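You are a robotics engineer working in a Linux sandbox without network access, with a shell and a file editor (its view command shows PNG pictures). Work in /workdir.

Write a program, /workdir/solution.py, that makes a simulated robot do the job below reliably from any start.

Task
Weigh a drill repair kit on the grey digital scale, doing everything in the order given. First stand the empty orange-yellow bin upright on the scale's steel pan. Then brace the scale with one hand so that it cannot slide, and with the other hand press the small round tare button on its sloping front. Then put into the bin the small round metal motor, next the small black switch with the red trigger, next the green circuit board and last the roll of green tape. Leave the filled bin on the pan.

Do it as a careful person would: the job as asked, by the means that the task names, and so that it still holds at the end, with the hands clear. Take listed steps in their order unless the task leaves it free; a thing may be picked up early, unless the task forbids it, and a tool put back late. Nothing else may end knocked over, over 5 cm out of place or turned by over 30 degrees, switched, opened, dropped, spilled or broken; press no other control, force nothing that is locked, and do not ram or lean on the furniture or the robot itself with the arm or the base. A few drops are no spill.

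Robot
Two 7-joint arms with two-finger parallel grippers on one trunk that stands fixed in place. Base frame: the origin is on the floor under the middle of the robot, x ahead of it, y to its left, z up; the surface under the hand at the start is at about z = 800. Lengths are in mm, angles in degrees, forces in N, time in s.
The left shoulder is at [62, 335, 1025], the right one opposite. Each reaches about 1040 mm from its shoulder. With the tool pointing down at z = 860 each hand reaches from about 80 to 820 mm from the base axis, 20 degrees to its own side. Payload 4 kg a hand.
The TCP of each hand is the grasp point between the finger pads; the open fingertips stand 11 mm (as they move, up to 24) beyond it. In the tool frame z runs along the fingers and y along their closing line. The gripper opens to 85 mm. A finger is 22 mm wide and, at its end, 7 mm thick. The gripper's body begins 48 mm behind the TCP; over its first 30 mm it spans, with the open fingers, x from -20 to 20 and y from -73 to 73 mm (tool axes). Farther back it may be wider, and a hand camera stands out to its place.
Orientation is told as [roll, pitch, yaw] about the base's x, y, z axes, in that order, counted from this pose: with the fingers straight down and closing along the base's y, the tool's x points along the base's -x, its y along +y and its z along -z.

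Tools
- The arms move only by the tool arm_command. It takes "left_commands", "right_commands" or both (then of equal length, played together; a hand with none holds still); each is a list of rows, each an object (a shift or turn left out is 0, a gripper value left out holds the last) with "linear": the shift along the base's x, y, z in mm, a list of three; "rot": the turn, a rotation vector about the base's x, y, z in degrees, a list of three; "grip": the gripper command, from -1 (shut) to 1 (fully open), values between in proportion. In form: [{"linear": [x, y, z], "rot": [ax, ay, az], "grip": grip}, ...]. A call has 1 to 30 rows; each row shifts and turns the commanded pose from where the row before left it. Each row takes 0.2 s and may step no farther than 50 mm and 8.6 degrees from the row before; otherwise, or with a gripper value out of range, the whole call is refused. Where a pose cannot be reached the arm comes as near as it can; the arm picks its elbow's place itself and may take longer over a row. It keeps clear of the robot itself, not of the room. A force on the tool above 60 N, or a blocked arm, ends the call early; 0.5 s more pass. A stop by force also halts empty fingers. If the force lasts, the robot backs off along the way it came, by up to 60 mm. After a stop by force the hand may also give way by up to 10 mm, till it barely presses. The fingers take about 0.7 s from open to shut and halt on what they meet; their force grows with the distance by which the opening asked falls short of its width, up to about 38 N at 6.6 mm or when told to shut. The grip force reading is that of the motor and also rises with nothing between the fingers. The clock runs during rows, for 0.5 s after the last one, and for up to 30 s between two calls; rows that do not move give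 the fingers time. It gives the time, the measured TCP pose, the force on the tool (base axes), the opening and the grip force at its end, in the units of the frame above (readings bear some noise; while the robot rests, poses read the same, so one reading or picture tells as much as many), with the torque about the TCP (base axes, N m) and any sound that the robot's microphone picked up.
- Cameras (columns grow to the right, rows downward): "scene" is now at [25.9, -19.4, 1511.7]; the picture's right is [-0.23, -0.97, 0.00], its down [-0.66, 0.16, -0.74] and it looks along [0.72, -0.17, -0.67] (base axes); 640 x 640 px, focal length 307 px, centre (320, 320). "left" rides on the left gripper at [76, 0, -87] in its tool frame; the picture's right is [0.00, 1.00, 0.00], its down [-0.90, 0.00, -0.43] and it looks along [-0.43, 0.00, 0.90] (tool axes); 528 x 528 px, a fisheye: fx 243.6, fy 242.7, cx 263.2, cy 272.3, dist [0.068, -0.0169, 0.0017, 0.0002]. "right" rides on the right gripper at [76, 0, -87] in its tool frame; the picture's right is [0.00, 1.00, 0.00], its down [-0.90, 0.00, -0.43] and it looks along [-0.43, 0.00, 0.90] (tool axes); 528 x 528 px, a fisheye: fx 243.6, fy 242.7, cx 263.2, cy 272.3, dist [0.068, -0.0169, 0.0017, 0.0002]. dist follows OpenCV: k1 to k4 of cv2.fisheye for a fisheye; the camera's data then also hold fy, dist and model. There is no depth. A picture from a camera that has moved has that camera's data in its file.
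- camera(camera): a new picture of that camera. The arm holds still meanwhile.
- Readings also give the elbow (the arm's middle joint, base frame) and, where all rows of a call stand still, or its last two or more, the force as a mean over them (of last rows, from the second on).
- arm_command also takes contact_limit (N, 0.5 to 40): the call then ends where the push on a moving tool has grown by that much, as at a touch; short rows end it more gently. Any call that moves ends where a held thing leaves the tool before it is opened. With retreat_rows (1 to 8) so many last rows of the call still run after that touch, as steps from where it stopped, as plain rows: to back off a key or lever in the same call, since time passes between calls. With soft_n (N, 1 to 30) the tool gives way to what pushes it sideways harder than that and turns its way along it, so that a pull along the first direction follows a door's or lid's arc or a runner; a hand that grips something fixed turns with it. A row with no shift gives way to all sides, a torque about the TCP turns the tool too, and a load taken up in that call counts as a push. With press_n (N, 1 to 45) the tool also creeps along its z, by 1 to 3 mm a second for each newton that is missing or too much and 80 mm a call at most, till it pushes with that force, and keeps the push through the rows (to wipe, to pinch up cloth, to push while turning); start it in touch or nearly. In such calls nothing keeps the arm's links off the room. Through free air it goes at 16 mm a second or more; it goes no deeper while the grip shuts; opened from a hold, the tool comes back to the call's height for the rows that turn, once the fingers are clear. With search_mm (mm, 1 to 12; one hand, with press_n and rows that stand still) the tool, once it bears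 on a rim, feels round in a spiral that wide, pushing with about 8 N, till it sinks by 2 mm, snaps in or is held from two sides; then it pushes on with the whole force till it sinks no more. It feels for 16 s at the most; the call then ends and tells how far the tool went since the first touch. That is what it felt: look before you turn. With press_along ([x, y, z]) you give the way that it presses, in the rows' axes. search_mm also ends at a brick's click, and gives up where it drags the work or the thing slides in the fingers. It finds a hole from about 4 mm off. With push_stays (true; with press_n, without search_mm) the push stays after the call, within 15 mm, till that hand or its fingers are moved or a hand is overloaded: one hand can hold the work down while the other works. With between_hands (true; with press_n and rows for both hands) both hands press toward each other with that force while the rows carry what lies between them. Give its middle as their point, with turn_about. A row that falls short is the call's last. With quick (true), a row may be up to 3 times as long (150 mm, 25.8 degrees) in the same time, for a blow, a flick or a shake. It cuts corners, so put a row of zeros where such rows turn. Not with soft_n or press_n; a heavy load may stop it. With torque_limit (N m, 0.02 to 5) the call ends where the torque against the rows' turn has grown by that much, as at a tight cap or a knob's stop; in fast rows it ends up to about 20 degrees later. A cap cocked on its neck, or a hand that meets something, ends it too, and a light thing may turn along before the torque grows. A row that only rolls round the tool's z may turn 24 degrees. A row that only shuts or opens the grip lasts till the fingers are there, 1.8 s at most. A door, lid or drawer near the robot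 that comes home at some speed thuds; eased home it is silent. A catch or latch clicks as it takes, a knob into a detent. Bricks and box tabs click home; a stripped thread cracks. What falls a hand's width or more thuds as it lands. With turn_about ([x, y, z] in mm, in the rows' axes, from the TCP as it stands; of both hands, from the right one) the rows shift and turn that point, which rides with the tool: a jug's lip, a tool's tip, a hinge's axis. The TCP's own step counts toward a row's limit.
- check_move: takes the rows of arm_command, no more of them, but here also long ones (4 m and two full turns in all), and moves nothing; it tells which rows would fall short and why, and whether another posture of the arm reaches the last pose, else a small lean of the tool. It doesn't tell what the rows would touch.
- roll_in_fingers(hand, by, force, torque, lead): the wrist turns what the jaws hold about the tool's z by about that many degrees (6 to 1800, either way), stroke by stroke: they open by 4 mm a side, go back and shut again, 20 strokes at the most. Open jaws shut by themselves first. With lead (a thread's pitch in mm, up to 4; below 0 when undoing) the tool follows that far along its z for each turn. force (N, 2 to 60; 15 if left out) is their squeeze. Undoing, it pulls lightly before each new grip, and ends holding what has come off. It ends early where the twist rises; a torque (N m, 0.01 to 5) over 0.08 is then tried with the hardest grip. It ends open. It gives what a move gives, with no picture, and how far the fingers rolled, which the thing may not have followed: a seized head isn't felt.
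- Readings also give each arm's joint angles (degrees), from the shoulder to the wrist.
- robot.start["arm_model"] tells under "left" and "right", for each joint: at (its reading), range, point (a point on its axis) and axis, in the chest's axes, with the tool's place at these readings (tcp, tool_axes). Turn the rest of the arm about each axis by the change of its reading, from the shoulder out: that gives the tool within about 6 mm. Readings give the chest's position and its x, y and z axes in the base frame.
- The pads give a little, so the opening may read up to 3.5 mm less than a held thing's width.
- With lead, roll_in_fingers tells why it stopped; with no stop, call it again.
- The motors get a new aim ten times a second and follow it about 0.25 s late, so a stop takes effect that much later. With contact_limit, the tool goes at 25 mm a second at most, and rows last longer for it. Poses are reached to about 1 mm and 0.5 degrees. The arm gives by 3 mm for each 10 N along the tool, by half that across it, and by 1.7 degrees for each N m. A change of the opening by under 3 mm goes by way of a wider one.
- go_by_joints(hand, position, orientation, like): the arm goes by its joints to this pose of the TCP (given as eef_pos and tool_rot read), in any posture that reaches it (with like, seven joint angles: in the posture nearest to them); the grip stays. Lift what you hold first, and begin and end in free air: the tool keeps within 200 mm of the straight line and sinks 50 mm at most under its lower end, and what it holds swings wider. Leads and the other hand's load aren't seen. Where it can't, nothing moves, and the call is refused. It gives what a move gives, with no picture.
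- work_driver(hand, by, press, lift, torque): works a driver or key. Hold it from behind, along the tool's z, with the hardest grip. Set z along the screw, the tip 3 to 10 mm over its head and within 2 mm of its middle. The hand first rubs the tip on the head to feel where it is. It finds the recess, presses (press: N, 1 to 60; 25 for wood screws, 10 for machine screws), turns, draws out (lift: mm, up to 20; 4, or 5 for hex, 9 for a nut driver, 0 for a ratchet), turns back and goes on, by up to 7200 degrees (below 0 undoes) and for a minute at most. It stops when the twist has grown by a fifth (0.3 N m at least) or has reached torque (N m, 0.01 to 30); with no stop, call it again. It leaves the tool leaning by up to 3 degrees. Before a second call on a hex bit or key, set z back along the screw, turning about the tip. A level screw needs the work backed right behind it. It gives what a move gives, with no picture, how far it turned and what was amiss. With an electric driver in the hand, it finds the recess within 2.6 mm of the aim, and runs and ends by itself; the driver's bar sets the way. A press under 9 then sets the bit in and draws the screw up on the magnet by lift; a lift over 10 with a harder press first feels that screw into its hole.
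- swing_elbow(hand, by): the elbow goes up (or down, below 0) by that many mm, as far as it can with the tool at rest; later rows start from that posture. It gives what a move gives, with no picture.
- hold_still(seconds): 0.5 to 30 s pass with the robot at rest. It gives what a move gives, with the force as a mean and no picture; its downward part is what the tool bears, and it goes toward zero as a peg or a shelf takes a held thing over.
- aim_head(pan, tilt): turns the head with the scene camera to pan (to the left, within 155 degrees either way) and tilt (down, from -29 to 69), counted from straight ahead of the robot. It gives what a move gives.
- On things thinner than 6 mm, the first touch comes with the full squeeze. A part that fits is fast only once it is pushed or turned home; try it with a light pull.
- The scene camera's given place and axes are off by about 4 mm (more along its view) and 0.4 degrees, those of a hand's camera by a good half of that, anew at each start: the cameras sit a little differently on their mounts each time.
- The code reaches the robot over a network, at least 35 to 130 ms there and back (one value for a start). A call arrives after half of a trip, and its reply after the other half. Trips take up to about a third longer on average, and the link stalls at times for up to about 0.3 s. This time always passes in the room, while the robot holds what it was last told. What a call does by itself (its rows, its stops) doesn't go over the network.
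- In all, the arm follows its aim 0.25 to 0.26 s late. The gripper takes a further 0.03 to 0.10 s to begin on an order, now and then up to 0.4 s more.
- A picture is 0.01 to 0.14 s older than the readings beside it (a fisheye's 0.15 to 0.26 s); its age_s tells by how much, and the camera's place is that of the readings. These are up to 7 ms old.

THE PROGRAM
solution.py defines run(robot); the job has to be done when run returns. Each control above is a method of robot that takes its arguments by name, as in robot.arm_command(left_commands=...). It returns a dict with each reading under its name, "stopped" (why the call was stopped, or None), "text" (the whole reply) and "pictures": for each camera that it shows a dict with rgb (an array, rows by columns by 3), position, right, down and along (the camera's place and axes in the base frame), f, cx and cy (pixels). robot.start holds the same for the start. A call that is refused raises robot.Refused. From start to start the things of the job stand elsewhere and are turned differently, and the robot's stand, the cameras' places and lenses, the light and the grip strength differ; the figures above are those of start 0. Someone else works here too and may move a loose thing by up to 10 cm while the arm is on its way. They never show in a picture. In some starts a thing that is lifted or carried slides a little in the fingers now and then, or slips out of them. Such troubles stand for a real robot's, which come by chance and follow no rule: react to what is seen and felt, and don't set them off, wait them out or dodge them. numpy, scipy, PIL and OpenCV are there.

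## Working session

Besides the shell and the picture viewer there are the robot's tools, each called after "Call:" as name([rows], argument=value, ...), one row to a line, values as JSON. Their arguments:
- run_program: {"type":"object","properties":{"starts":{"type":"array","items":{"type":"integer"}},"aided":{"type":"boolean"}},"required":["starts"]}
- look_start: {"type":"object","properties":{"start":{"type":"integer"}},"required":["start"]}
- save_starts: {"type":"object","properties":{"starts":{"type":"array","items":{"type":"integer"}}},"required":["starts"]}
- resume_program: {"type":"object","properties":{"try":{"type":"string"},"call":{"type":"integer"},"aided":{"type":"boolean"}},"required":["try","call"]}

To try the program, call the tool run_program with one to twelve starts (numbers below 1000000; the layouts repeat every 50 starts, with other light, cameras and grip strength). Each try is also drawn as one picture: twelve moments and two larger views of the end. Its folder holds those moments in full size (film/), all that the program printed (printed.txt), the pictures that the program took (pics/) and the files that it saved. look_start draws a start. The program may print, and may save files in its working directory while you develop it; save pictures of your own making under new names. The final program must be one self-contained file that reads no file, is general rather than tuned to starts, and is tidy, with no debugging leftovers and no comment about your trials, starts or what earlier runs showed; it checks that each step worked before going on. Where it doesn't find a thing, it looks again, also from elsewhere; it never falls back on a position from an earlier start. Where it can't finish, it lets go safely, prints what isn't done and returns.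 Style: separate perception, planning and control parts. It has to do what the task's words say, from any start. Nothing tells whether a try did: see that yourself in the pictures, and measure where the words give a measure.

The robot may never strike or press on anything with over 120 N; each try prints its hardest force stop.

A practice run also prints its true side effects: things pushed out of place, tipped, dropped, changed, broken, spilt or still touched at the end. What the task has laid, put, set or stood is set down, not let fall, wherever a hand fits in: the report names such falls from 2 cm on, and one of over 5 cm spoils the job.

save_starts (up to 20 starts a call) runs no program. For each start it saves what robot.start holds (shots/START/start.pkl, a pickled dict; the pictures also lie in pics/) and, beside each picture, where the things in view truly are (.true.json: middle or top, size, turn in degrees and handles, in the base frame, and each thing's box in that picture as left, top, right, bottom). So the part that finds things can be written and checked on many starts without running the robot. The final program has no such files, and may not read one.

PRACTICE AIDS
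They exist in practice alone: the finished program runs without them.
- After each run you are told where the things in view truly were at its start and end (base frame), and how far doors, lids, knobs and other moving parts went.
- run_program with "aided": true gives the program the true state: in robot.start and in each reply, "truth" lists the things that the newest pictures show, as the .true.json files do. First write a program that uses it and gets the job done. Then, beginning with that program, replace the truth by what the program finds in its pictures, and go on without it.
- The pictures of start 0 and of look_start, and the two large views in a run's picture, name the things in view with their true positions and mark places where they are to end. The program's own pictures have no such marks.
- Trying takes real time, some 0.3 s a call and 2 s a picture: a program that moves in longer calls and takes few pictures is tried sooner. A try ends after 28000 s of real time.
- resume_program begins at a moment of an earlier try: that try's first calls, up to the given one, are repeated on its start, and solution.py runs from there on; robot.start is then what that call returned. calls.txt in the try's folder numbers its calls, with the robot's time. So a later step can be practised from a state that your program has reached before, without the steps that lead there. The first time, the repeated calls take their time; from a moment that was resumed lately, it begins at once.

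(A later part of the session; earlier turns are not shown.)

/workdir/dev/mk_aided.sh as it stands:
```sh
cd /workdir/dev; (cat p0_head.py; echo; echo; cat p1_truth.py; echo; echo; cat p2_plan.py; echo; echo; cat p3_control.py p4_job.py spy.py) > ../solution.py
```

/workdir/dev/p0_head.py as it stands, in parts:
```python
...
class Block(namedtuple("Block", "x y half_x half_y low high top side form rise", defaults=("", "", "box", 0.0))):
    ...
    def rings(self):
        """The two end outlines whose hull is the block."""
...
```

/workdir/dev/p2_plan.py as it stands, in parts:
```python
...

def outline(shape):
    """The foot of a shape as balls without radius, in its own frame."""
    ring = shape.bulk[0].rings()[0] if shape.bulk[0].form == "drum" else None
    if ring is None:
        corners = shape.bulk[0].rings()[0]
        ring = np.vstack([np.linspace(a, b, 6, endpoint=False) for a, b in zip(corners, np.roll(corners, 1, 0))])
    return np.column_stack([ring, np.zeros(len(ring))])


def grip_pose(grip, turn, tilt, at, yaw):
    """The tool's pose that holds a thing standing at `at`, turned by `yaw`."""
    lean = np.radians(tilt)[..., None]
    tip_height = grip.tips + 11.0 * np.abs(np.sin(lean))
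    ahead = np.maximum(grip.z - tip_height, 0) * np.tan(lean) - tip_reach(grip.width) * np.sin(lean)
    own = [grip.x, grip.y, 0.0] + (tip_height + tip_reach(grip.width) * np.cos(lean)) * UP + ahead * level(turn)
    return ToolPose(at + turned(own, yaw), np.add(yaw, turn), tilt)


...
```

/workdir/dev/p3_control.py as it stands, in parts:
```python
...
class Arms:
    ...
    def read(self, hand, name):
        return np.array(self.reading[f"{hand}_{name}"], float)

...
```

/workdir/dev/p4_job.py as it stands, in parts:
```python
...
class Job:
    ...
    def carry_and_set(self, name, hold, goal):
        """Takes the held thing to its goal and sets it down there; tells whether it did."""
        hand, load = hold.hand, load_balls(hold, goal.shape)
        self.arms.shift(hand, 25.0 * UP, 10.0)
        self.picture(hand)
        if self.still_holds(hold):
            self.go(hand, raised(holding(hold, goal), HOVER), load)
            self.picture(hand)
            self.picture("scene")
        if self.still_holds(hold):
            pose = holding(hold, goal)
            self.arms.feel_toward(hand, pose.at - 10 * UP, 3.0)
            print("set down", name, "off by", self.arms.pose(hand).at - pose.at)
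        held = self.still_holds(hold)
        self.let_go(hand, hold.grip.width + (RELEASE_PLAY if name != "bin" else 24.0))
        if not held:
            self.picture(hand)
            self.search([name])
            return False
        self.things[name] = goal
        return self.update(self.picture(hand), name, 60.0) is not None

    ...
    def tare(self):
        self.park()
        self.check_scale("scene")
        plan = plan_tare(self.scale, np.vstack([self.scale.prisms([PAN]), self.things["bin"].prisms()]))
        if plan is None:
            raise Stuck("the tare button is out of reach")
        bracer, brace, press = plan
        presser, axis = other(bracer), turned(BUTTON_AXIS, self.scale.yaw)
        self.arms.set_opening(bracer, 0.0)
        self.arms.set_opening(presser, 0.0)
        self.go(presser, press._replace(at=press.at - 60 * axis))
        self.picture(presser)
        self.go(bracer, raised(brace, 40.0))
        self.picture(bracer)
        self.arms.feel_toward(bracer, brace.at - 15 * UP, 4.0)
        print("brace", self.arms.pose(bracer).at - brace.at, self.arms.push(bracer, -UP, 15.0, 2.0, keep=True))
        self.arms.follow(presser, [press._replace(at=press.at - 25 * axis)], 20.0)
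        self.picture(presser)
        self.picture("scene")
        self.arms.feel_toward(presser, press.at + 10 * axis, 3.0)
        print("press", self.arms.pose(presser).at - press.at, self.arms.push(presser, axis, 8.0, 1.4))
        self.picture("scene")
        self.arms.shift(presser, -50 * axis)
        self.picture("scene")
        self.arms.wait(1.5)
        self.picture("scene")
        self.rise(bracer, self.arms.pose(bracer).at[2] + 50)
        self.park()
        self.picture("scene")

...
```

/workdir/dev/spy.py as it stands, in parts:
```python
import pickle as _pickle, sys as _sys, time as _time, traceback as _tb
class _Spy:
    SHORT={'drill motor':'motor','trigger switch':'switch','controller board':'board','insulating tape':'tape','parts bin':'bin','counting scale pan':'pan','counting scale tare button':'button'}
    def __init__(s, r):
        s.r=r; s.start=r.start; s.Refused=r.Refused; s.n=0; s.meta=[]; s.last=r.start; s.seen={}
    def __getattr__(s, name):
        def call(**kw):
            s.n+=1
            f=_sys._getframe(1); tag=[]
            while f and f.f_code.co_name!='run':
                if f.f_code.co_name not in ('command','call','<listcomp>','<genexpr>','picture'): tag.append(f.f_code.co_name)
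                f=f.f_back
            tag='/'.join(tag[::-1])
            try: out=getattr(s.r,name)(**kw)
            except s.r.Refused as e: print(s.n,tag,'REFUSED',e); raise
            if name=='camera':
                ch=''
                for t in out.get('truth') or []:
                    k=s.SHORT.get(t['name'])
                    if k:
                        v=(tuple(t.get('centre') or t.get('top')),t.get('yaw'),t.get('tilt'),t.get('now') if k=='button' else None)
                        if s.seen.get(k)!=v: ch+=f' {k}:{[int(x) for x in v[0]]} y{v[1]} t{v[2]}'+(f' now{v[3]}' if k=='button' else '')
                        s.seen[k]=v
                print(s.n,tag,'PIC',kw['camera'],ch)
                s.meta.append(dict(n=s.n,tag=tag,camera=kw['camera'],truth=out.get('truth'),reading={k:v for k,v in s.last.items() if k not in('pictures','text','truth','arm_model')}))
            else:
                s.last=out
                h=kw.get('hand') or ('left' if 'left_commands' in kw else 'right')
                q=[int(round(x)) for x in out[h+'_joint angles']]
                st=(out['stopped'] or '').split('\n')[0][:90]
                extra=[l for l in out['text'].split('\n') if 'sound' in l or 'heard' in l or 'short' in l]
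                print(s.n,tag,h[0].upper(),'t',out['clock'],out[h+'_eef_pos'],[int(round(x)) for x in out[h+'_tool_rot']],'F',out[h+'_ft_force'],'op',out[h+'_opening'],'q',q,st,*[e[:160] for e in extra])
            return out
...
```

```bash
cd /workdir && ls runs/007_start0; for s in 0 1 2 3; do echo == $s; grep -E "PIC (left|right|scene) +[a-z]|off by|^brace|^press|TILT|REFUSED|Not done|sound|heard" runs/007_start$s/printed.txt | cut -c1-190; done | head -150
```

```text
calls.txt
film
film.png
meta.pkl
pics
printed.txt
solution.py
== 0
4 survey/search/views PIC scene  bin:[396, -364, 825] y-12.0 t0 pan:[712, -36, 905] y-97.0 tNone button:[542, -74, 864] yNone tNone now-0.0 motor:[336, -3, 828] y72.0 t0 switch:[459, 219, 80
20 stand_bin_on_pan/carry_and_set PIC right  bin:[396, -364, 849] y-12.0 t0
22 stand_bin_on_pan/carry_and_set PIC right  bin:[701, -34, 1002] y-92.0 t0
23 stand_bin_on_pan/carry_and_set PIC scene  bin:[701, -34, 1003] y-92.0 t0
set down bin off by [ 0.07305719 -0.07219437  0.81404808]
27 stand_bin_on_pan/carry_and_set PIC right  bin:[701, -35, 930] y-92.0 t0
brace [-2.01977082 -0.02176866 -2.63233119] 15.2
41 tare/feel_toward R t 70.5 [529.7, -74.0, 885.6] [0, 28, 173] F [-1.0, -0.2, 1.5] op 0.0 q [48, 30, 12, 107, 32, 26, -73] stopped in row 10 (right hand): the force on the tool changed by a
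press [ 1.60811444 -0.13048755 -1.78013142] 8.288274788915654
43 tare PIC scene  button:[543, -75, 863] yNone tNone now2.0
45 tare PIC scene  button:[542, -74, 864] yNone tNone now-0.0
62 put_into_bin/carry_and_set PIC right  motor:[336, -3, 854] y72.0 t0
64 put_into_bin/carry_and_set PIC right  motor:[728, -73, 1011] y-31.0 t0
set down motor off by [-0.35761011  0.03056312 -0.16551162]
69 put_into_bin/carry_and_set PIC right  bin:[701, -34, 930] y-92.0 t0 motor:[728, -73, 936] y-32.0 t0
80 put_into_bin/carry_and_set PIC right  switch:[459, 218, 834] y153.0 t0
82 put_into_bin/carry_and_set PIC right  switch:[658, -27, 992] y-2.0 t0
set down switch off by [ 0.03946806  0.3048876  -0.34826881]
87 put_into_bin/carry_and_set PIC right  switch:[659, -28, 917] y-2.0 t0
100 put_into_bin/carry_and_set PIC left  board:[311, -214, 834] y5.0 t0
102 put_into_bin/carry_and_set PIC left  board:[717, 19, 992] y156.0 t1
set down board off by [ 0.3980767  -0.37458829  0.08279995]
107 put_into_bin/carry_and_set PIC left  board:[717, 19, 917] y156.0 t0
118 put_into_bin/carry_and_set PIC left  tape:[415, -98, 834] y81.0 t0
120 put_into_bin/carry_and_set PIC left  tape:[723, -76, 992] y155.0 t0
set down tape off by [ 0.65207413  0.07550212 57.26323185]
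125 put_into_bin/carry_and_set PIC left  tape:[723, -77, 974] y155.0 t0
== 1
4 survey/search/views PIC scene  bin:[528, -331, 825] y-63.0 t0 pan:[911, 117, 905] y-84.0 tNone button:[755, 40, 864] yNone tNone now-0.0 motor:[607, 451, 828] y116.0 t0 switch:[456, 332, 8
21 stand_bin_on_pan/carry_and_set PIC left  bin:[525, -334, 850] y-65.0 t1
23 stand_bin_on_pan/carry_and_set PIC left  bin:[887, 125, 1002] y-84.0 t1
24 stand_bin_on_pan/carry_and_set PIC scene  bin:[887, 126, 1001] y-84.0 t1
set down bin off by [-0.07716758 -0.48648104  3.49702289]
28 stand_bin_on_pan/carry_and_set PIC left  bin:[886, 126, 930] y-84.0 t0
brace [-0.29872606  0.52247906 -0.99751179] 15.5
43 tare/feel_toward R t 86.9 [742.4, 38.9, 884.9] [0, 35, -164] F [-1.1, -0.7, 1.3] op 0.1 q [33, 51, 2, 67, 16, 29, -28] stopped in row 11 (right hand): the force on the tool changed by as 
press [ 2.1535329   0.9532022  -3.26226512] 8.151966718869192
45 tare PIC scene  button:[756, 40, 863] yNone tNone now2.0
47 tare PIC scene  button:[755, 40, 864] yNone tNone now-0.0
64 put_into_bin/carry_and_set PIC left  motor:[607, 452, 854] y116.0 t0
66 put_into_bin/carry_and_set PIC left  motor:[920, 71, 1011] y-24.0 t0
set down motor off by [-0.78340212 -0.34832649  0.41347492]
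71 put_into_bin/carry_and_set PIC left  motor:[920, 70, 936] y-24.0 t0
82 put_into_bin/carry_and_set PIC left  switch:[457, 332, 834] y-45.0 t1
84 put_into_bin/carry_and_set PIC left  switch:[866, 113, 988] y-174.0 t3
set down switch off by [0.14851595 0.12953494 3.91239918]
89 put_into_bin/carry_and_set PIC left  switch:[867, 113, 917] y-174.0 t0
100 put_into_bin/carry_and_set PIC left  board:[489, -104, 834] y-66.0 t0
102 put_into_bin/carry_and_set PIC left  board:[873, 168, 993] y-17.0 t0
set down board off by [-0.19954546  0.16347308  2.25236053]
107 put_into_bin/carry_and_set PIC left  bin:[885, 126, 930] y-83.0 t0 motor:[919, 70, 936] y-24.0 t0 switch:[866, 113, 917] y-174.0 t0 board:[872, 168, 917] y-16.0 t0
119 put_into_bin/carry_and_set PIC left  tape:[593, 43, 835] y142.0 t0
121 put_into_bin/carry_and_set PIC left  tape:[918, 71, 994] y-126.0 t1
122 put_into_bin/carry_and_set PIC scene  tape:[918, 72, 993] y-126.0 t1
set down tape off by [-0.86666439 -0.57668068 57.05219007]
126 put_into_bin/carry_and_set PIC left  tape:[918, 71, 974] y-126.0 t0
== 2
4 survey/search/views PIC scene  bin:[565, -196, 825] y-173.0 t0 pan:[750, 268, 905] y-90.0 tNone button:[586, 208, 864] yNone tNone now-0.0 motor:[454, 330, 828] y-58.0 t0 switch:[464, 394,
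19 stand_bin_on_pan/carry_and_set PIC left  bin:[566, -195, 850] y-173.0 t0
21 stand_bin_on_pan/carry_and_set PIC left  bin:[749, 268, 1005] y-95.0 t1
set down bin off by [ 1.13933682 -0.77016838  0.65122701]
26 stand_bin_on_pan/carry_and_set PIC left  bin:[751, 268, 930] y-95.0 t0
brace [ 0.4874873   0.7787712  -0.76206949] 14.1
40 tare/feel_toward R t 70.6 [573.2, 207.8, 885.0] [0, 28, -170] F [-0.8, -0.2, 0.7] op 0.0 q [53, 54, -3, 57, 28, 51, -58] stopped in row 10 (right hand): the force on the tool changed by a
press [ 1.24687429  0.58742047 -2.84216749] 7.667428065760727
42 tare PIC scene  button:[588, 208, 863] yNone tNone now2.0
44 tare PIC scene  button:[587, 208, 864] yNone tNone now-0.0
53 put_into_bin/pick PIC left  motor:[392, 312, 828] y-65.0 t0
55 put_into_bin/pick PIC left  motor:[359, 303, 828] y-65.0 t0
65 put_into_bin/carry_and_set PIC left  motor:[360, 303, 853] y-65.0 t0
67 put_into_bin/carry_and_set PIC left  motor:[721, 320, 1013] y-125.0 t0
set down motor off by [-0.6669784  -2.0371644  -0.04580416]
72 put_into_bin/carry_and_set PIC left  motor:[721, 317, 936] y-125.0 t0
83 put_into_bin/carry_and_set PIC left  switch:[465, 393, 834] y-115.0 t0
85 put_into_bin/carry_and_set PIC left  switch:[777, 258, 994] y130.0 t0
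set down switch off by [-1.01035318  0.36725155 -0.88618781]
90 put_into_bin/carry_and_set PIC left  switch:[777, 258, 917] y130.0 t0
101 put_into_bin/carry_and_set PIC left  board:[407, -30, 834] y93.0 t0
103 put_into_bin/carry_and_set PIC left  board:[722, 222, 990] y107.0 t0
set down board off by [ 1.33852932 -0.4496309   0.58279995]
108 put_into_bin/carry_and_set PIC left  board:[723, 221, 917] y107.0 t0
119 put_into_bin/carry_and_set PIC left  tape:[521, 31, 834] y-28.0 t0
121 put_into_bin/carry_and_set PIC left  tape:[726, 310, 991] y-28.0 t1
set down tape off by [ 0.27422036 -0.14224875 57.32649199]
126 put_into_bin/carry_and_set PIC left  tape:[727, 310, 974] y-27.0 t11
TILTED {'name': 'insulating tape', 'centre': [727.0, 310.0, 974.0], 'size': [62.0, 62.0, 19.0], 'yaw': -27.0, 'tilt': 11, 'foot_top_z': [957.0, 991.0]}
== 3
4 survey/search/views PIC scene  bin:[368, -318, 825] y51.0 t0 pan:[616, 262, 905] y-86.0 tNone button:[457, 191, 864] yNone tNone now-0.0 motor:[310, 302, 828] y45.0 t0 switch:[308, 235, 80
19 stand_bin_on_pan/carry_and_set PIC left  bin:[368, -318, 850] y51.0 t0
21 stand_bin_on_pan/carry_and_set PIC left  bin:[614, 262, 1003] y99.0 t1
set down bin off by [0.50879481 0.11269845 0.55122701]
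26 stand_bin_on_pan/carry_and_set PIC left  bin:[616, 262, 930] y99.0 t0
brace [-2.29483982  0.33411993 -2.06206949] 17.2
41 tare/feel_toward R t 77.0 [443.4, 189.0, 884.6] [0, 28, -166] F [-0.5, -0.7, 1.2] op 0.0 q [56, 43, -12, 82, 44, 45, -79] stopped in row 11 (right hand): the force on the tool changed by 
press [ 0.77284495  0.05926748 -3.24216749] 8.018547715892373
43 tare PIC scene  button:[458, 191, 863] yNone tNone now2.0
45 tare PIC scene  button:[457, 191, 864] yNone tNone now-0.0
62 put_into_bin/carry_and_set PIC left  motor:[311, 301, 853] y46.0 t0
64 put_into_bin/carry_and_set PIC left  motor:[650, 197, 1011] y-78.0 t0
set down motor off by [-0.82518308  1.10600164  0.5166767 ]
69 put_into_bin/carry_and_set PIC left  motor:[649, 197, 936] y-77.0 t0
80 put_into_bin/carry_and_set PIC left  switch:[308, 235, 834] y-35.0 t0
82 put_into_bin/carry_and_set PIC left  switch:[638, 266, 989] y76.0 t4
set down switch off by [ 0.84241919 -0.6324399   3.12034467]
87 put_into_bin/carry_and_set PIC left  switch:[638, 266, 917] y76.0 t0
98 put_into_bin/carry_and_set PIC left  board:[342, 32, 834] y-158.0 t0
100 put_into_bin/carry_and_set PIC left  board:[582, 312, 992] y-81.0 t1
set down board off by [-0.62147059 -2.05792429 -0.81907565]
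105 put_into_bin/carry_and_set PIC left  bin:[615, 262, 930] y100.0 t0 motor:[648, 198, 936] y-77.0 t0 switch:[637, 266, 917] y77.0 t0 board:[581, 308, 917] y-81.0 t0
116 put_into_bin/carry_and_set PIC left  tape:[298, 142, 835] y-163.0 t0
118 put_into_bin/carry_and_set PIC left  tape:[594, 217, 992] y-36.0 t0
set down tape off by [-0.08664614 -0.04183774 -0.34203477]
123 put_into_bin/carry_and_set PIC left  tape:[594, 217, 917] y-36.0 t0
```

```bash
cd /workdir/dev && python3 - <<'EOF'
s=open('p2_plan.py').read()
old=s[s.index('def outline(shape):'):s.index('def grip_pose(')]
new='''def footprint(shape):
    """The foot of a shape as balls without radius, in its own frame."""
    bulk = shape.bulk[0]
    ring, middle = bulk.rings()[0], np.array([bulk.x, bulk.y, 0.0])
    if bulk.form != "drum":
        ring = np.vstack([np.linspace(a, b, 6, endpoint=False) for a, b in zip(ring, np.roll(ring, 1, 0))])
    points = np.vstack([ring, (ring[::3] + middle) / 2, middle])
    return np.column_stack([points, np.zeros(len(points))])


'''
s=s.replace(old,new).replace('outline(','footprint(')
open('p2_plan.py','w').write(s)
s=open('spy.py').read()
s=s.replace("class _Spy:","_LOG=open('log.txt','w'); _print=print\ndef log(*a): _print(*a,file=_LOG,flush=True)\ndef print(*a): log('>>>',*a); _print(*a)\nclass _Spy:")
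s=s.replace("print(s.n,tag,'PIC'","log(s.n,tag,'PIC'").replace("print(s.n,tag,h[0]","log(s.n,tag,h[0]")
open('spy.py','w').write(s)
s=open('p4_job.py').read()
s=s.replace('print("set down"','log("set down"').replace('print("brace"','log("brace"').replace('print("press"','log("press"')
open('p4_job.py','w').write(s)
EOF
sh mk_aided.sh
```

```text
(no output)
```

Call:
run_program(starts=[4,5,6,7,9,10,11,12,13,14,15,16], aided=true)

```text
start 4: the program ran to its end; ended at 220 s after 127 calls; force stops 0; side effects: none; picture: runs/008_start4/film.png
truly, at the start (base frame, mm): parts bin middle [728.0, -327.0, 825.0], turned 164.0 degrees; counting scale pan top [900.0, 125.0, 905.0], turned -90.0 degrees; counting scale middle [880.0, 125.0, 1010.0], turned -90.0 degrees; counting scale tare button middle [736.0, 65.0, 864.0], slid to -0.0 (shut 0.0, open 2.0); drill motor middle [536.0, 247.0, 828.0], turned -106.0 degrees; trigger switch middle [601.0, 331.0, 809.0], turned -17.0 degrees; controller board middle [490.0, -261.0, 809.0], turned 144.0 degrees; insulating tape middle [488.0, 106.0, 809.0], turned 22.0 degrees; motor pinion middle [536.0, 247.0, 872.0], slid to 0.0 (shut 0.0, open 6.0); switch trigger middle [634.0, 324.0, 809.0], slid to -0.0 (shut 0.0, open 7.0)
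truly, at the end (base frame, mm): parts bin middle [874.0, 125.0, 930.0], turned -90.0 degrees; counting scale pan top [900.0, 125.0, 905.0], turned -90.0 degrees; counting scale middle [880.0, 125.0, 1010.0], turned -90.0 degrees; counting scale tare button middle [736.0, 65.0, 864.0], slid to -0.0 (shut 0.0, open 2.0); drill motor middle [915.0, 173.0, 936.0], turned -165.0 degrees; trigger switch middle [895.0, 114.0, 917.0], turned 0.0 degrees; controller board middle [851.0, 180.0, 917.0], turned 180.0 degrees; insulating tape middle [846.0, 84.0, 917.0], turned 120.0 degrees
truly, parts that move: counting scale tare button slides from 0 (shut) to 2 (open) mm: -0 at the start, -0 to 2 on the way, -0 at the end; motor pinion slides from 0 (shut) to 6 (open) mm: 0 at the start, 0 to 0 on the way, 0 at the end; switch trigger slides from 0 (shut) to 7 (open) mm: -0 at the start, -0 to -0 on the way, -0 at the end; crib counter first drawer slides from 0 (shut) to 320 (open) mm: 0 at the start, 0 to 0 on the way, 0 at the end; third left small parts cabinet drawer slides from 0 (shut) to 125 (open) mm: 0 at the start, 0 to 0 on the way, 0 at the end; second left small parts cabinet drawer slides from 0 (shut) to 125 (open) mm: 0 at the start, 0 to 0 on the way, 0 at the end; bottom left small parts cabinet drawer slides from 0 (shut) to 125 (open) mm: 0 at the start, 0 to 0 on the way, 0 at the end; third second small parts cabinet drawer slides from 0 (shut) to 125 (open) mm: 0 at the start, 0 to 0 on the way, 0 at the end
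CPU 14.341079289

start 5: the program ran to its end; ended at 226 s after 143 calls; force stops 0; side effects: none; picture: runs/008_start5/film.png
truly, at the start (base frame, mm): parts bin middle [373.0, -169.0, 825.0], turned 68.0 degrees; counting scale pan top [750.0, 317.0, 905.0], turned -90.0 degrees; counting scale middle [730.0, 317.0, 1010.0], turned -90.0 degrees; counting scale tare button middle [586.0, 257.0, 864.0], slid to -0.0 (shut 0.0, open 2.0); drill motor middle [511.0, 423.0, 828.0], turned 102.0 degrees; trigger switch middle [308.0, 187.0, 809.0], turned 7.0 degrees; controller board middle [475.0, 235.0, 809.0], turned -72.0 degrees; insulating tape middle [395.0, 440.0, 809.0], turned 148.0 degrees; motor pinion middle [511.0, 423.0, 872.0], slid to 0.0 (shut 0.0, open 6.0); switch trigger middle [340.0, 194.0, 809.0], slid to -0.0 (shut 0.0, open 7.0)
truly, at the end (base frame, mm): parts bin middle [751.0, 317.0, 930.0], turned -100.0 degrees; counting scale pan top [750.0, 317.0, 905.0], turned -90.0 degrees; counting scale middle [730.0, 317.0, 1010.0], turned -90.0 degrees; counting scale tare button middle [587.0, 257.0, 864.0], slid to -0.0 (shut 0.0, open 2.0); drill motor middle [777.0, 265.0, 936.0], turned 110.0 degrees; trigger switch middle [739.0, 322.0, 917.0], turned 125.0 degrees; controller board middle [715.0, 268.0, 917.0], turned -10.0 degrees; insulating tape middle [781.0, 367.0, 917.0], turned 110.0 degrees; clipboard middle [480.0, -483.0, 809.0], turned -10.0 degrees
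truly, parts that move: counting scale tare button slides from 0 (shut) to 2 (open) mm: -0 at the start, -0 to 2 on the way, -0 at the end; motor pinion slides from 0 (shut) to 6 (open) mm: 0 at the start, 0 to 0 on the way, 0 at the end; switch trigger slides from 0 (shut) to 7 (open) mm: -0 at the start, -0 to -0 on the way, -0 at the end; crib counter first drawer slides from 0 (shut) to 320 (open) mm: 0 at the start, 0 to 0 on the way, 0 at the end; third second small parts cabinet drawer slides from 0 (shut) to 125 (open) mm: 0 at the start, 0 to 0 on the way, 0 at the end; bottom second small parts cabinet drawer slides from 0 (shut) to 125 (open) mm: 0 at the start, 0 to 0 on the way, 0 at the end; top left small parts cabinet drawer slides from 0 (shut) to 125 (open) mm: 0 at the start, 0 to 0 on the way, 0 at the end; second left small parts cabinet drawer slides from 0 (shut) to 125 (open) mm: 0 at the start, 0 to 0 on the way, 0 at the end
CPU 18.000172304

start 6: the program ran to its end; ended at 210 s after 126 calls; force stops 0; side effects: none; picture: runs/008_start6/film.png
truly, at the start (base frame, mm): parts bin middle [598.0, -298.0, 825.0], turned 90.0 degrees; counting scale pan top [744.0, 273.0, 905.0], turned -95.0 degrees; counting scale middle [724.0, 275.0, 1010.0], turned -95.0 degrees; counting scale tare button middle [576.0, 226.0, 864.0], slid to -0.0 (shut 0.0, open 2.0); drill motor middle [400.0, 210.0, 828.0], turned 178.0 degrees; trigger switch middle [550.0, 57.0, 809.0], turned 173.0 degrees; controller board middle [462.0, 31.0, 809.0], turned -165.0 degrees; insulating tape middle [331.0, 54.0, 809.0], turned -3.0 degrees; motor pinion middle [400.0, 210.0, 872.0], slid to 0.0 (shut 0.0, open 6.0); switch trigger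 middle [517.0, 58.0, 809.0], slid to -0.0 (shut 0.0, open 7.0); crib counter first drawer middle [438.0, 0.0, 696.0], slid to 0.0 (shut 0.0, open 320.0)
truly, at the end (base frame, mm): parts bin middle [746.0, 272.0, 930.0], turned 71.0 degrees; counting scale pan top [744.0, 273.0, 905.0], turned -95.0 degrees; counting scale middle [724.0, 275.0, 1010.0], turned -95.0 degrees; counting scale tare button middle [576.0, 226.0, 864.0], slid to -0.0 (shut 0.0, open 2.0); drill motor middle [762.0, 216.0, 936.0], turned 130.0 degrees; trigger switch middle [711.0, 238.0, 917.0], turned 160.0 degrees; controller board middle [740.0, 327.0, 917.0], turned -132.0 degrees; insulating tape middle [779.0, 279.0, 917.0], turned 62.0 degrees
truly, parts that move: counting scale tare button slides from 0 (shut) to 2 (open) mm: -0 at the start, -0 to 2 on the way, -0 at the end; motor pinion slides from 0 (shut) to 6 (open) mm: 0 at the start, 0 to 0 on the way, 0 at the end; switch trigger slides from 0 (shut) to 7 (open) mm: -0 at the start, -0 to -0 on the way, -0 at the end; crib counter first drawer slides from 0 (shut) to 320 (open) mm: 0 at the start, 0 to 0 on the way, 0 at the end; third left small parts cabinet drawer slides from 0 (shut) to 125 (open) mm: 0 at the start, 0 to 0 on the way, 0 at the end; second left small parts cabinet drawer slides from 0 (shut) to 125 (open) mm: 0 at the start, 0 to 0 on the way, 0 at the end; bottom left small parts cabinet drawer slides from 0 (shut) to 125 (open) mm: 0 at the start, 0 to 0 on the way, 0 at the end; top left small parts cabinet drawer slides from 0 (shut) to 125 (open) mm: 0 at the start, 0 to 0 on the way, 0 at the end
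CPU 19.157510592

start 7: the program ran to its end; ended at 236 s after 130 calls; force stops 0; side effects: none; picture: runs/008_start7/film.png
truly, at the start (base frame, mm): parts bin middle [574.0, -264.0, 825.0], turned 44.0 degrees; counting scale pan top [700.0, 74.0, 905.0], turned -90.0 degrees; counting scale middle [680.0, 74.0, 1010.0], turned -90.0 degrees; counting scale tare button middle [536.0, 14.0, 864.0], slid to -0.0 (shut 0.0, open 2.0); drill motor middle [404.0, 320.0, 828.0], turned -163.0 degrees; trigger switch middle [250.0, 174.0, 809.0], turned 143.0 degrees; controller board middle [359.0, -311.0, 809.0], turned -2.0 degrees; insulating tape middle [400.0, -135.0, 809.0], turned -98.0 degrees; motor pinion middle [404.0, 320.0, 872.0], slid to 0.0 (shut 0.0, open 6.0); switch trigger middle [222.0, 192.0, 810.0], slid to -0.0 (shut 0.0, open 7.0); crib counter first drawer middle [388.0, 50.0, 696.0], slid to 0.0 (shut 0.0, open 320.0); top left small parts cabinet drawer middle [835.0, -305.0, 1048.0], slid to 0.0 (shut 0.0, open 125.0)
truly, at the end (base frame, mm): parts bin middle [702.0, 74.0, 930.0], turned 75.0 degrees; counting scale pan top [700.0, 74.0, 905.0], turned -90.0 degrees; counting scale middle [680.0, 74.0, 1010.0], turned -90.0 degrees; counting scale tare button middle [536.0, 14.0, 864.0], slid to -0.0 (shut 0.0, open 2.0); drill motor middle [729.0, 11.0, 936.0], turned 134.0 degrees; trigger switch middle [723.0, 75.0, 917.0], turned -15.0 degrees; controller board middle [702.0, 130.0, 917.0], turned 8.0 degrees; insulating tape middle [665.0, 43.0, 917.0], turned 38.0 degrees
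truly, parts that move: counting scale tare button slides from 0 (shut) to 2 (open) mm: -0 at the start, -0 to 2 on the way, -0 at the end; motor pinion slides from 0 (shut) to 6 (open) mm: 0 at the start, 0 to 0 on the way, 0 at the end; switch trigger slides from 0 (shut) to 7 (open) mm: -0 at the start, -0 to -0 on the way, -0 at the end; crib counter first drawer slides from 0 (shut) to 320 (open) mm: 0 at the start, 0 to 0 on the way, 0 at the end; top left small parts cabinet drawer slides from 0 (shut) to 125 (open) mm: 0 at the start, 0 to 0 on the way, 0 at the end; third left small parts cabinet drawer slides from 0 (shut) to 125 (open) mm: 0 at the start, 0 to 0 on the way, 0 at the end; second left small parts cabinet drawer slides from 0 (shut) to 125 (open) mm: 0 at the start, 0 to 0 on the way, 0 at the end; third second small parts cabinet drawer slides from 0 (shut) to 125 (open) mm: 0 at the start, 0 to 0 on the way, 0 at the end
CPU 18.887620723

start 9: the program ran to its end; ended at 218 s after 129 calls; force stops 0; side effects: none; picture: runs/008_start9/film.png
truly, at the start (base frame, mm): parts bin middle [315.0, -254.0, 825.0], turned 16.0 degrees; counting scale pan top [743.0, 42.0, 905.0], turned -87.0 degrees; counting scale middle [723.0, 41.0, 1010.0], turned -87.0 degrees; counting scale tare button middle [583.0, -26.0, 864.0], slid to -0.0 (shut 0.0, open 2.0); drill motor middle [248.0, 146.0, 829.0], turned -129.0 degrees; trigger switch middle [367.0, 162.0, 809.0], turned 17.0 degrees; controller board middle [432.0, 60.0, 809.0], turned 91.0 degrees; insulating tape middle [256.0, -68.0, 810.0], turned -169.0 degrees; motor pinion middle [249.0, 146.0, 873.0], slid to 0.0 (shut 0.0, open 6.0); switch trigger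 middle [398.0, 175.0, 809.0], slid to -0.0 (shut 0.0, open 7.0); top left small parts cabinet drawer middle [835.0, -305.0, 1048.0], slid to 0.0 (shut 0.0, open 125.0)
truly, at the end (base frame, mm): parts bin middle [742.0, 42.0, 930.0], turned -102.0 degrees; counting scale pan top [743.0, 42.0, 905.0], turned -87.0 degrees; counting scale middle [723.0, 41.0, 1010.0], turned -87.0 degrees; counting scale tare button middle [583.0, -26.0, 864.0], slid to -0.0 (shut 0.0, open 2.0); drill motor middle [769.0, -18.0, 936.0], turned 94.0 degrees; trigger switch middle [760.0, 48.0, 917.0], turned -35.0 degrees; controller board middle [706.0, 0.0, 917.0], turned 168.0 degrees; insulating tape middle [721.0, 88.0, 917.0], turned -57.0 degrees
truly, parts that move: counting scale tare button slides from 0 (shut) to 2 (open) mm: -0 at the start, -0 to 2 on the way, -0 at the end; motor pinion slides from 0 (shut) to 6 (open) mm: 0 at the start, 0 to 0 on the way, 0 at the end; switch trigger slides from 0 (shut) to 7 (open) mm: -0 at the start, -0 to -0 on the way, -0 at the end; top left small parts cabinet drawer slides from 0 (shut) to 125 (open) mm: 0 at the start, 0 to 0 on the way, 0 at the end; crib counter first drawer slides from 0 (shut) to 320 (open) mm: 0 at the start, 0 to 0 on the way, 0 at the end; third left small parts cabinet drawer slides from 0 (shut) to 125 (open) mm: 0 at the start, 0 to 0 on the way, 0 at the end; second left small parts cabinet drawer slides from 0 (shut) to 125 (open) mm: 0 at the start, 0 to 0 on the way, 0 at the end; bottom left small parts cabinet drawer slides from 0 (shut) to 125 (open) mm: 0 at the start, 0 to 0 on the way, 0 at the end
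CPU 18.957565597

start 10: the program ran to its end; ended at 201 s after 126 calls; force stops 0; side effects: trigger switch was let fall 4 cm into its place; picture: runs/008_start10/film.png
truly, at the start (base frame, mm): parts bin middle [421.0, -169.0, 825.0], turned 149.0 degrees; counting scale pan top [801.0, -112.0, 905.0], turned -100.0 degrees; counting scale middle [781.0, -108.0, 1010.0], turned -100.0 degrees; counting scale tare button middle [629.0, -141.0, 864.0], slid to -0.0 (shut 0.0, open 2.0); drill motor middle [423.0, 235.0, 828.0], turned 138.0 degrees; trigger switch middle [535.0, 28.0, 809.0], turned 106.0 degrees; controller board middle [352.0, 97.0, 809.0], turned -76.0 degrees; insulating tape middle [447.0, 112.0, 809.0], turned -44.0 degrees; motor pinion middle [423.0, 235.0, 872.0], slid to 0.0 (shut 0.0, open 6.0); switch trigger middle [523.0, 59.0, 809.0], slid to -0.0 (shut 0.0, open 7.0); crib counter first drawer middle [488.0, -150.0, 696.0], slid to 0.0 (shut 0.0, open 320.0)
truly, at the end (base frame, mm): parts bin middle [805.0, -202.0, 930.0], turned 74.0 degrees; counting scale pan top [801.0, -112.0, 905.0], turned -100.0 degrees; counting scale middle [781.0, -108.0, 1010.0], turned -100.0 degrees; counting scale tare button middle [629.0, -141.0, 864.0], slid to -0.0 (shut 0.0, open 2.0); drill motor middle [830.0, -263.0, 936.0], turned -4.0 degrees; trigger switch middle [816.0, -145.0, 929.0], turned 30.0 degrees; controller board middle [807.0, -72.0, 941.0], turned -143.0 degrees; insulating tape middle [786.0, -189.0, 917.0], turned -22.0 degrees
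truly, parts that move: counting scale tare button slides from 0 (shut) to 2 (open) mm: -0 at the start, -0 to 2 on the way, -0 at the end; motor pinion slides from 0 (shut) to 6 (open) mm: 0 at the start, 0 to 0 on the way, 0 at the end; switch trigger slides from 0 (shut) to 7 (open) mm: -0 at the start, -0 to -0 on the way, -0 at the end; crib counter first drawer slides from 0 (shut) to 320 (open) mm: 0 at the start, 0 to 0 on the way, 0 at the end; top left small parts cabinet drawer slides from 0 (shut) to 125 (open) mm: 0 at the start, 0 to 0 on the way, 0 at the end; second left small parts cabinet drawer slides from 0 (shut) to 125 (open) mm: 0 at the start, 0 to 0 on the way, 0 at the end; third left small parts cabinet drawer slides from 0 (shut) to 125 (open) mm: 0 at the start, 0 to 0 on the way, 0 at the end; bottom left small parts cabinet drawer slides from 0 (shut) to 125 (open) mm: 0 at the start, 0 to 0 on the way, 0 at the end
TILTED {'name': 'trigger switch', 'centre': [815.0, -145.0, 929.0], 'size': [34.0, 42.0, 18.0], 'yaw': 30.0, 'tilt': 90, 'foot_top_z': [908.0, 950.0]}
TILTED {'name': 'controller board', 'centre': [807.0, -72.0, 941.0], 'size': [70.0, 46.0, 18.0], 'yaw': -143.0, 'tilt': 71, 'foot_top_z': [905.0, 977.0]}
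TILTED {'name': 'insulating tape', 'centre': [786.0, -189.0, 917.0], 'size': [62.0, 62.0, 19.0], 'yaw': -22.0, 'tilt': 180, 'foot_top_z': [908.0, 927.0]}
CPU 17.7187569

start 11: the program ran to its end; ended at 220 s after 129 calls; force stops 0; side effects: none; picture: runs/008_start11/film.png
truly, at the start (base frame, mm): parts bin middle [643.0, -381.0, 825.0], turned 126.0 degrees; counting scale pan top [850.0, 78.0, 905.0], turned -90.0 degrees; counting scale middle [830.0, 78.0, 1010.0], turned -90.0 degrees; drill motor middle [513.0, 256.0, 828.0], turned -52.0 degrees; trigger switch middle [496.0, 105.0, 809.0], turned 179.0 degrees; controller board middle [658.0, -156.0, 809.0], turned -53.0 degrees; insulating tape middle [436.0, 17.0, 809.0], turned -113.0 degrees; motor pinion middle [513.0, 256.0, 872.0], slid to 0.0 (shut 0.0, open 6.0); switch trigger middle [463.0, 102.0, 809.0], slid to -0.0 (shut 0.0, open 7.0); crib counter first drawer middle [538.0, -200.0, 696.0], slid to 0.0 (shut 0.0, open 320.0)
truly, at the end (base frame, mm): parts bin middle [826.0, 79.0, 930.0], turned 90.0 degrees; counting scale pan top [850.0, 78.0, 905.0], turned -90.0 degrees; counting scale middle [830.0, 78.0, 1010.0], turned -90.0 degrees; counting scale tare button middle [686.0, 18.0, 864.0], slid to -0.0 (shut 0.0, open 2.0); drill motor middle [862.0, 126.0, 936.0], turned -106.0 degrees; trigger switch middle [847.0, 74.0, 917.0], turned -1.0 degrees; controller board middle [825.0, 25.0, 917.0], turned -23.0 degrees; insulating tape middle [800.0, 119.0, 917.0], turned -15.0 degrees
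truly, parts that move: motor pinion slides from 0 (shut) to 6 (open) mm: 0 at the start, 0 to 0 on the way, 0 at the end; switch trigger slides from 0 (shut) to 7 (open) mm: -0 at the start, -0 to -0 on the way, -0 at the end; crib counter first drawer slides from 0 (shut) to 320 (open) mm: 0 at the start, 0 to 0 on the way, 0 at the end; counting scale tare button slides from 0 (shut) to 2 (open) mm: -0 at the start, -0 to 2 on the way, -0 at the end; third left small parts cabinet drawer slides from 0 (shut) to 125 (open) mm: 0 at the start, 0 to 0 on the way, 0 at the end; second left small parts cabinet drawer slides from 0 (shut) to 125 (open) mm: 0 at the start, 0 to 0 on the way, 0 at the end; bottom left small parts cabinet drawer slides from 0 (shut) to 125 (open) mm: 0 at the start, 0 to 0 on the way, 0 at the end; top left small parts cabinet drawer slides from 0 (shut) to 125 (open) mm: 0 at the start, 0 to 0 on the way, 0 at the end
CPU 17.456857593

start 12: the program ran to its end; ended at 200 s after 124 calls; force stops 0; side effects: none; picture: runs/008_start12/film.png
truly, at the start (base frame, mm): parts bin middle [425.0, -332.0, 825.0], turned 75.0 degrees; counting scale pan top [750.0, 102.0, 905.0], turned -90.0 degrees; counting scale middle [730.0, 102.0, 1010.0], turned -90.0 degrees; counting scale tare button middle [586.0, 42.0, 864.0], slid to -0.0 (shut 0.0, open 2.0); drill motor middle [407.0, 66.0, 828.0], turned 149.0 degrees; trigger switch middle [450.0, 239.0, 809.0], turned 9.0 degrees; controller board middle [319.0, -85.0, 809.0], turned 84.0 degrees; insulating tape middle [462.0, -114.0, 809.0], turned -108.0 degrees; motor pinion middle [407.0, 66.0, 872.0], slid to 0.0 (shut 0.0, open 6.0); switch trigger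 middle [482.0, 247.0, 809.0], slid to -0.0 (shut 0.0, open 7.0); crib counter first drawer middle [438.0, 0.0, 696.0], slid to 0.0 (shut 0.0, open 320.0)
truly, at the end (base frame, mm): parts bin middle [739.0, 103.0, 930.0], turned 90.0 degrees; counting scale pan top [750.0, 102.0, 905.0], turned -90.0 degrees; counting scale middle [730.0, 102.0, 1010.0], turned -90.0 degrees; counting scale tare button middle [586.0, 42.0, 864.0], slid to -0.0 (shut 0.0, open 2.0); drill motor middle [699.0, 151.0, 936.0], turned -120.0 degrees; trigger switch middle [721.0, 94.0, 917.0], turned -135.0 degrees; controller board middle [765.0, 145.0, 917.0], turned -180.0 degrees; insulating tape middle [762.0, 50.0, 917.0], turned -45.0 degrees
truly, parts that move: counting scale tare button slides from 0 (shut) to 2 (open) mm: -0 at the start, -0 to 2 on the way, -0 at the end; motor pinion slides from 0 (shut) to 6 (open) mm: 0 at the start, 0 to 0 on the way, 0 at the end; switch trigger slides from 0 (shut) to 7 (open) mm: -0 at the start, -0 to -0 on the way, -0 at the end; crib counter first drawer slides from 0 (shut) to 320 (open) mm: 0 at the start, 0 to 0 on the way, 0 at the end; second left small parts cabinet drawer slides from 0 (shut) to 125 (open) mm: 0 at the start, 0 to 0 on the way, 0 at the end; top left small parts cabinet drawer slides from 0 (shut) to 125 (open) mm: 0 at the start, 0 to 0 on the way, 0 at the end; third left small parts cabinet drawer slides from 0 (shut) to 125 (open) mm: 0 at the start, 0 to 0 on the way, 0 at the end; bottom left small parts cabinet drawer slides from 0 (shut) to 125 (open) mm: 0 at the start, 0 to 0 on the way, 0 at the end
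CPU 18.069497686

start 13: the program ran to its end; ended at 223 s after 129 calls; force stops 0; side effects: none; picture: runs/008_start13/film.png
truly, at the start (base frame, mm): parts bin middle [620.0, -407.0, 825.0], turned -131.0 degrees; counting scale pan top [796.0, 48.0, 905.0], turned -93.0 degrees; counting scale middle [776.0, 49.0, 1010.0], turned -93.0 degrees; counting scale tare button middle [630.0, -4.0, 864.0], slid to -0.0 (shut 0.0, open 2.0); drill motor middle [550.0, 274.0, 828.0], turned -149.0 degrees; trigger switch middle [355.0, 122.0, 809.0], turned 97.0 degrees; controller board middle [369.0, -278.0, 809.0], turned -97.0 degrees; insulating tape middle [472.0, -108.0, 809.0], turned 169.0 degrees; switch trigger middle [348.0, 154.0, 809.0], slid to -0.0 (shut 0.0, open 7.0); motor pinion middle [550.0, 274.0, 872.0], slid to 0.0 (shut 0.0, open 6.0)
truly, at the end (base frame, mm): parts bin middle [774.0, 48.0, 930.0], turned -93.0 degrees; counting scale pan top [796.0, 48.0, 905.0], turned -93.0 degrees; counting scale middle [776.0, 49.0, 1010.0], turned -93.0 degrees; counting scale tare button middle [630.0, -4.0, 864.0], slid to -0.0 (shut 0.0, open 2.0); drill motor middle [817.0, 98.0, 936.0], turned 163.0 degrees; trigger switch middle [797.0, 43.0, 917.0], turned -3.0 degrees; controller board middle [762.0, -5.0, 917.0], turned -26.0 degrees; insulating tape middle [749.0, 90.0, 917.0], turned -94.0 degrees
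truly, parts that move: counting scale tare button slides from 0 (shut) to 2 (open) mm: -0 at the start, -0 to 2 on the way, -0 at the end; switch trigger slides from 0 (shut) to 7 (open) mm: -0 at the start, -0 to -0 on the way, -0 at the end; motor pinion slides from 0 (shut) to 6 (open) mm: 0 at the start, 0 to 0 on the way, 0 at the end; crib counter first drawer slides from 0 (shut) to 320 (open) mm: 0 at the start, 0 to 0 on the way, 0 at the end; third left small parts cabinet drawer slides from 0 (shut) to 125 (open) mm: 0 at the start, 0 to 0 on the way, 0 at the end; second left small parts cabinet drawer slides from 0 (shut) to 125 (open) mm: 0 at the start, 0 to 0 on the way, 0 at the end; bottom left small parts cabinet drawer slides from 0 (shut) to 125 (open) mm: 0 at the start, 0 to 0 on the way, 0 at the end; top left small parts cabinet drawer slides from 0 (shut) to 125 (open) mm: 0 at the start, 0 to 0 on the way, 0 at the end
CPU 19.202788741

start 14: the program ran to its end; ended at 223 s after 126 calls; force stops 0; side effects: none; picture: runs/008_start14/film.png
truly, at the start (base frame, mm): parts bin middle [739.0, -65.0, 825.0], turned -56.0 degrees; counting scale pan top [920.0, 431.0, 905.0], turned -83.0 degrees; counting scale middle [900.0, 429.0, 1010.0], turned -83.0 degrees; counting scale tare button middle [765.0, 351.0, 864.0], slid to -0.0 (shut 0.0, open 2.0); drill motor middle [575.0, 584.0, 828.0], turned 107.0 degrees; trigger switch middle [502.0, 610.0, 809.0], turned -122.0 degrees; controller board middle [556.0, 183.0, 809.0], turned 126.0 degrees; insulating tape middle [622.0, 347.0, 809.0], turned 2.0 degrees; clipboard middle [630.0, -382.0, 809.0], turned -10.0 degrees; funnel middle [600.0, -682.0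, 862.0], turned -90.0 degrees
truly, at the end (base frame, mm): parts bin middle [897.0, 431.0, 930.0], turned -83.0 degrees; counting scale pan top [920.0, 431.0, 905.0], turned -83.0 degrees; counting scale middle [900.0, 429.0, 1010.0], turned -83.0 degrees; counting scale tare button middle [765.0, 351.0, 864.0], slid to -0.0 (shut 0.0, open 2.0); drill motor middle [944.0, 382.0, 936.0], turned 19.0 degrees; trigger switch middle [871.0, 473.0, 917.0], turned -173.0 degrees; controller board middle [881.0, 406.0, 917.0], turned -173.0 degrees; insulating tape middle [926.0, 479.0, 917.0], turned -45.0 degrees
truly, parts that move: counting scale tare button slides from 0 (shut) to 2 (open) mm: -0 at the start, -0 to 2 on the way, -0 at the end; motor pinion slides from 0 (shut) to 6 (open) mm: 0 at the start, 0 to 0 on the way, 0 at the end; switch trigger slides from 0 (shut) to 7 (open) mm: -0 at the start, -0 to -0 on the way, -0 at the end; crib counter first drawer slides from 0 (shut) to 320 (open) mm: 0 at the start, 0 to 0 on the way, 0 at the end; third left small parts cabinet drawer slides from 0 (shut) to 125 (open) mm: 0 at the start, 0 to 0 on the way, 0 at the end; second left small parts cabinet drawer slides from 0 (shut) to 125 (open) mm: 0 at the start, 0 to 0 on the way, 0 at the end; bottom left small parts cabinet drawer slides from 0 (shut) to 125 (open) mm: 0 at the start, 0 to 0 on the way, 0 at the end; third second small parts cabinet drawer slides from 0 (shut) to 125 (open) mm: 0 at the start, 0 to 0 on the way, 0 at the end
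CPU 16.420293838000003

start 15: the program ran to its end; ended at 231 s after 130 calls; force stops 0; side effects: none; picture: runs/008_start15/film.png
truly, at the start (base frame, mm): parts bin middle [532.0, -433.0, 825.0], turned 48.0 degrees; counting scale pan top [886.0, 126.0, 905.0], turned -88.0 degrees; counting scale middle [866.0, 125.0, 1010.0], turned -88.0 degrees; counting scale tare button middle [725.0, 59.0, 864.0], slid to -0.0 (shut 0.0, open 2.0); drill motor middle [611.0, 285.0, 828.0], turned 110.0 degrees; trigger switch middle [427.0, 27.0, 809.0], turned 126.0 degrees; controller board middle [624.0, -92.0, 809.0], turned -1.0 degrees; insulating tape middle [600.0, 92.0, 809.0], turned 162.0 degrees; motor pinion middle [611.0, 285.0, 872.0], slid to 0.0 (shut 0.0, open 6.0); switch trigger middle [405.0, 52.0, 809.0], slid to -0.0 (shut 0.0, open 7.0)
truly, at the end (base frame, mm): parts bin middle [872.0, 136.0, 930.0], turned 87.0 degrees; counting scale pan top [886.0, 126.0, 905.0], turned -88.0 degrees; counting scale middle [866.0, 125.0, 1010.0], turned -88.0 degrees; counting scale tare button middle [725.0, 59.0, 864.0], slid to -0.0 (shut 0.0, open 2.0); drill motor middle [911.0, 74.0, 936.0], turned 20.0 degrees; trigger switch middle [888.0, 131.0, 917.0], turned 19.0 degrees; controller board middle [862.0, 190.0, 917.0], turned -3.0 degrees; insulating tape middle [842.0, 96.0, 917.0], turned -123.0 degrees
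truly, parts that move: counting scale tare button slides from 0 (shut) to 2 (open) mm: -0 at the start, -0 to 2 on the way, -0 at the end; motor pinion slides from 0 (shut) to 6 (open) mm: 0 at the start, 0 to 0 on the way, 0 at the end; switch trigger slides from 0 (shut) to 7 (open) mm: -0 at the start, -0 to -0 on the way, -0 at the end; crib counter first drawer slides from 0 (shut) to 320 (open) mm: 0 at the start, 0 to 0 on the way, 0 at the end; third left small parts cabinet drawer slides from 0 (shut) to 125 (open) mm: 0 at the start, 0 to 0 on the way, 0 at the end; second left small parts cabinet drawer slides from 0 (shut) to 125 (open) mm: 0 at the start, 0 to 0 on the way, 0 at the end; bottom left small parts cabinet drawer slides from 0 (shut) to 125 (open) mm: 0 at the start, 0 to 0 on the way, 0 at the end; top left small parts cabinet drawer slides from 0 (shut) to 125 (open) mm: 0 at the start, 0 to 0 on the way, 0 at the end
CPU 17.297676624

start 16: the program ran to its end; ended at 196 s after 124 calls; force stops 0; side effects: none; picture: runs/008_start16/film.png
truly, at the start (base frame, mm): parts bin middle [642.0, -265.0, 825.0], turned 167.0 degrees; counting scale pan top [795.0, 53.0, 905.0], turned -95.0 degrees; counting scale middle [775.0, 55.0, 1010.0], turned -95.0 degrees; counting scale tare button middle [627.0, 8.0, 864.0], slid to -0.0 (shut 0.0, open 2.0); drill motor middle [411.0, 209.0, 828.0], turned -47.0 degrees; trigger switch middle [535.0, 214.0, 809.0], turned 39.0 degrees; controller board middle [358.0, -267.0, 809.0], turned -49.0 degrees; insulating tape middle [520.0, 75.0, 809.0], turned -39.0 degrees; motor pinion middle [411.0, 209.0, 872.0], slid to 0.0 (shut 0.0, open 6.0); switch trigger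 middle [559.0, 237.0, 809.0], slid to -0.0 (shut 0.0, open 7.0); crib counter first drawer middle [488.0, -50.0, 696.0], slid to 0.0 (shut 0.0, open 320.0)
truly, at the end (base frame, mm): parts bin middle [796.0, 54.0, 930.0], turned -110.0 degrees; counting scale pan top [795.0, 53.0, 905.0], turned -95.0 degrees; counting scale middle [775.0, 55.0, 1010.0], turned -95.0 degrees; counting scale tare button middle [627.0, 8.0, 864.0], slid to -0.0 (shut 0.0, open 2.0); drill motor middle [816.0, -9.0, 936.0], turned 41.0 degrees; trigger switch middle [819.0, 52.0, 917.0], turned -20.0 degrees; controller board middle [809.0, 109.0, 917.0], turned 2.0 degrees; insulating tape middle [758.0, 32.0, 917.0], turned -80.0 degrees
truly, parts that move: counting scale tare button slides from 0 (shut) to 2 (open) mm: -0 at the start, -0 to 2 on the way, -0 at the end; motor pinion slides from 0 (shut) to 6 (open) mm: 0 at the start, 0 to 0 on the way, 0 at the end; switch trigger slides from 0 (shut) to 7 (open) mm: -0 at the start, -0 to -0 on the way, -0 at the end; crib counter first drawer slides from 0 (shut) to 320 (open) mm: 0 at the start, 0 to 0 on the way, 0 at the end; third left small parts cabinet drawer slides from 0 (shut) to 125 (open) mm: 0 at the start, 0 to 0 on the way, 0 at the end; second left small parts cabinet drawer slides from 0 (shut) to 125 (open) mm: 0 at the start, 0 to 0 on the way, 0 at the end; bottom left small parts cabinet drawer slides from 0 (shut) to 125 (open) mm: 0 at the start, 0 to 0 on the way, 0 at the end; top left small parts cabinet drawer slides from 0 (shut) to 125 (open) mm: 0 at the start, 0 to 0 on the way, 0 at the end
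CPU 18.183048413999998
```

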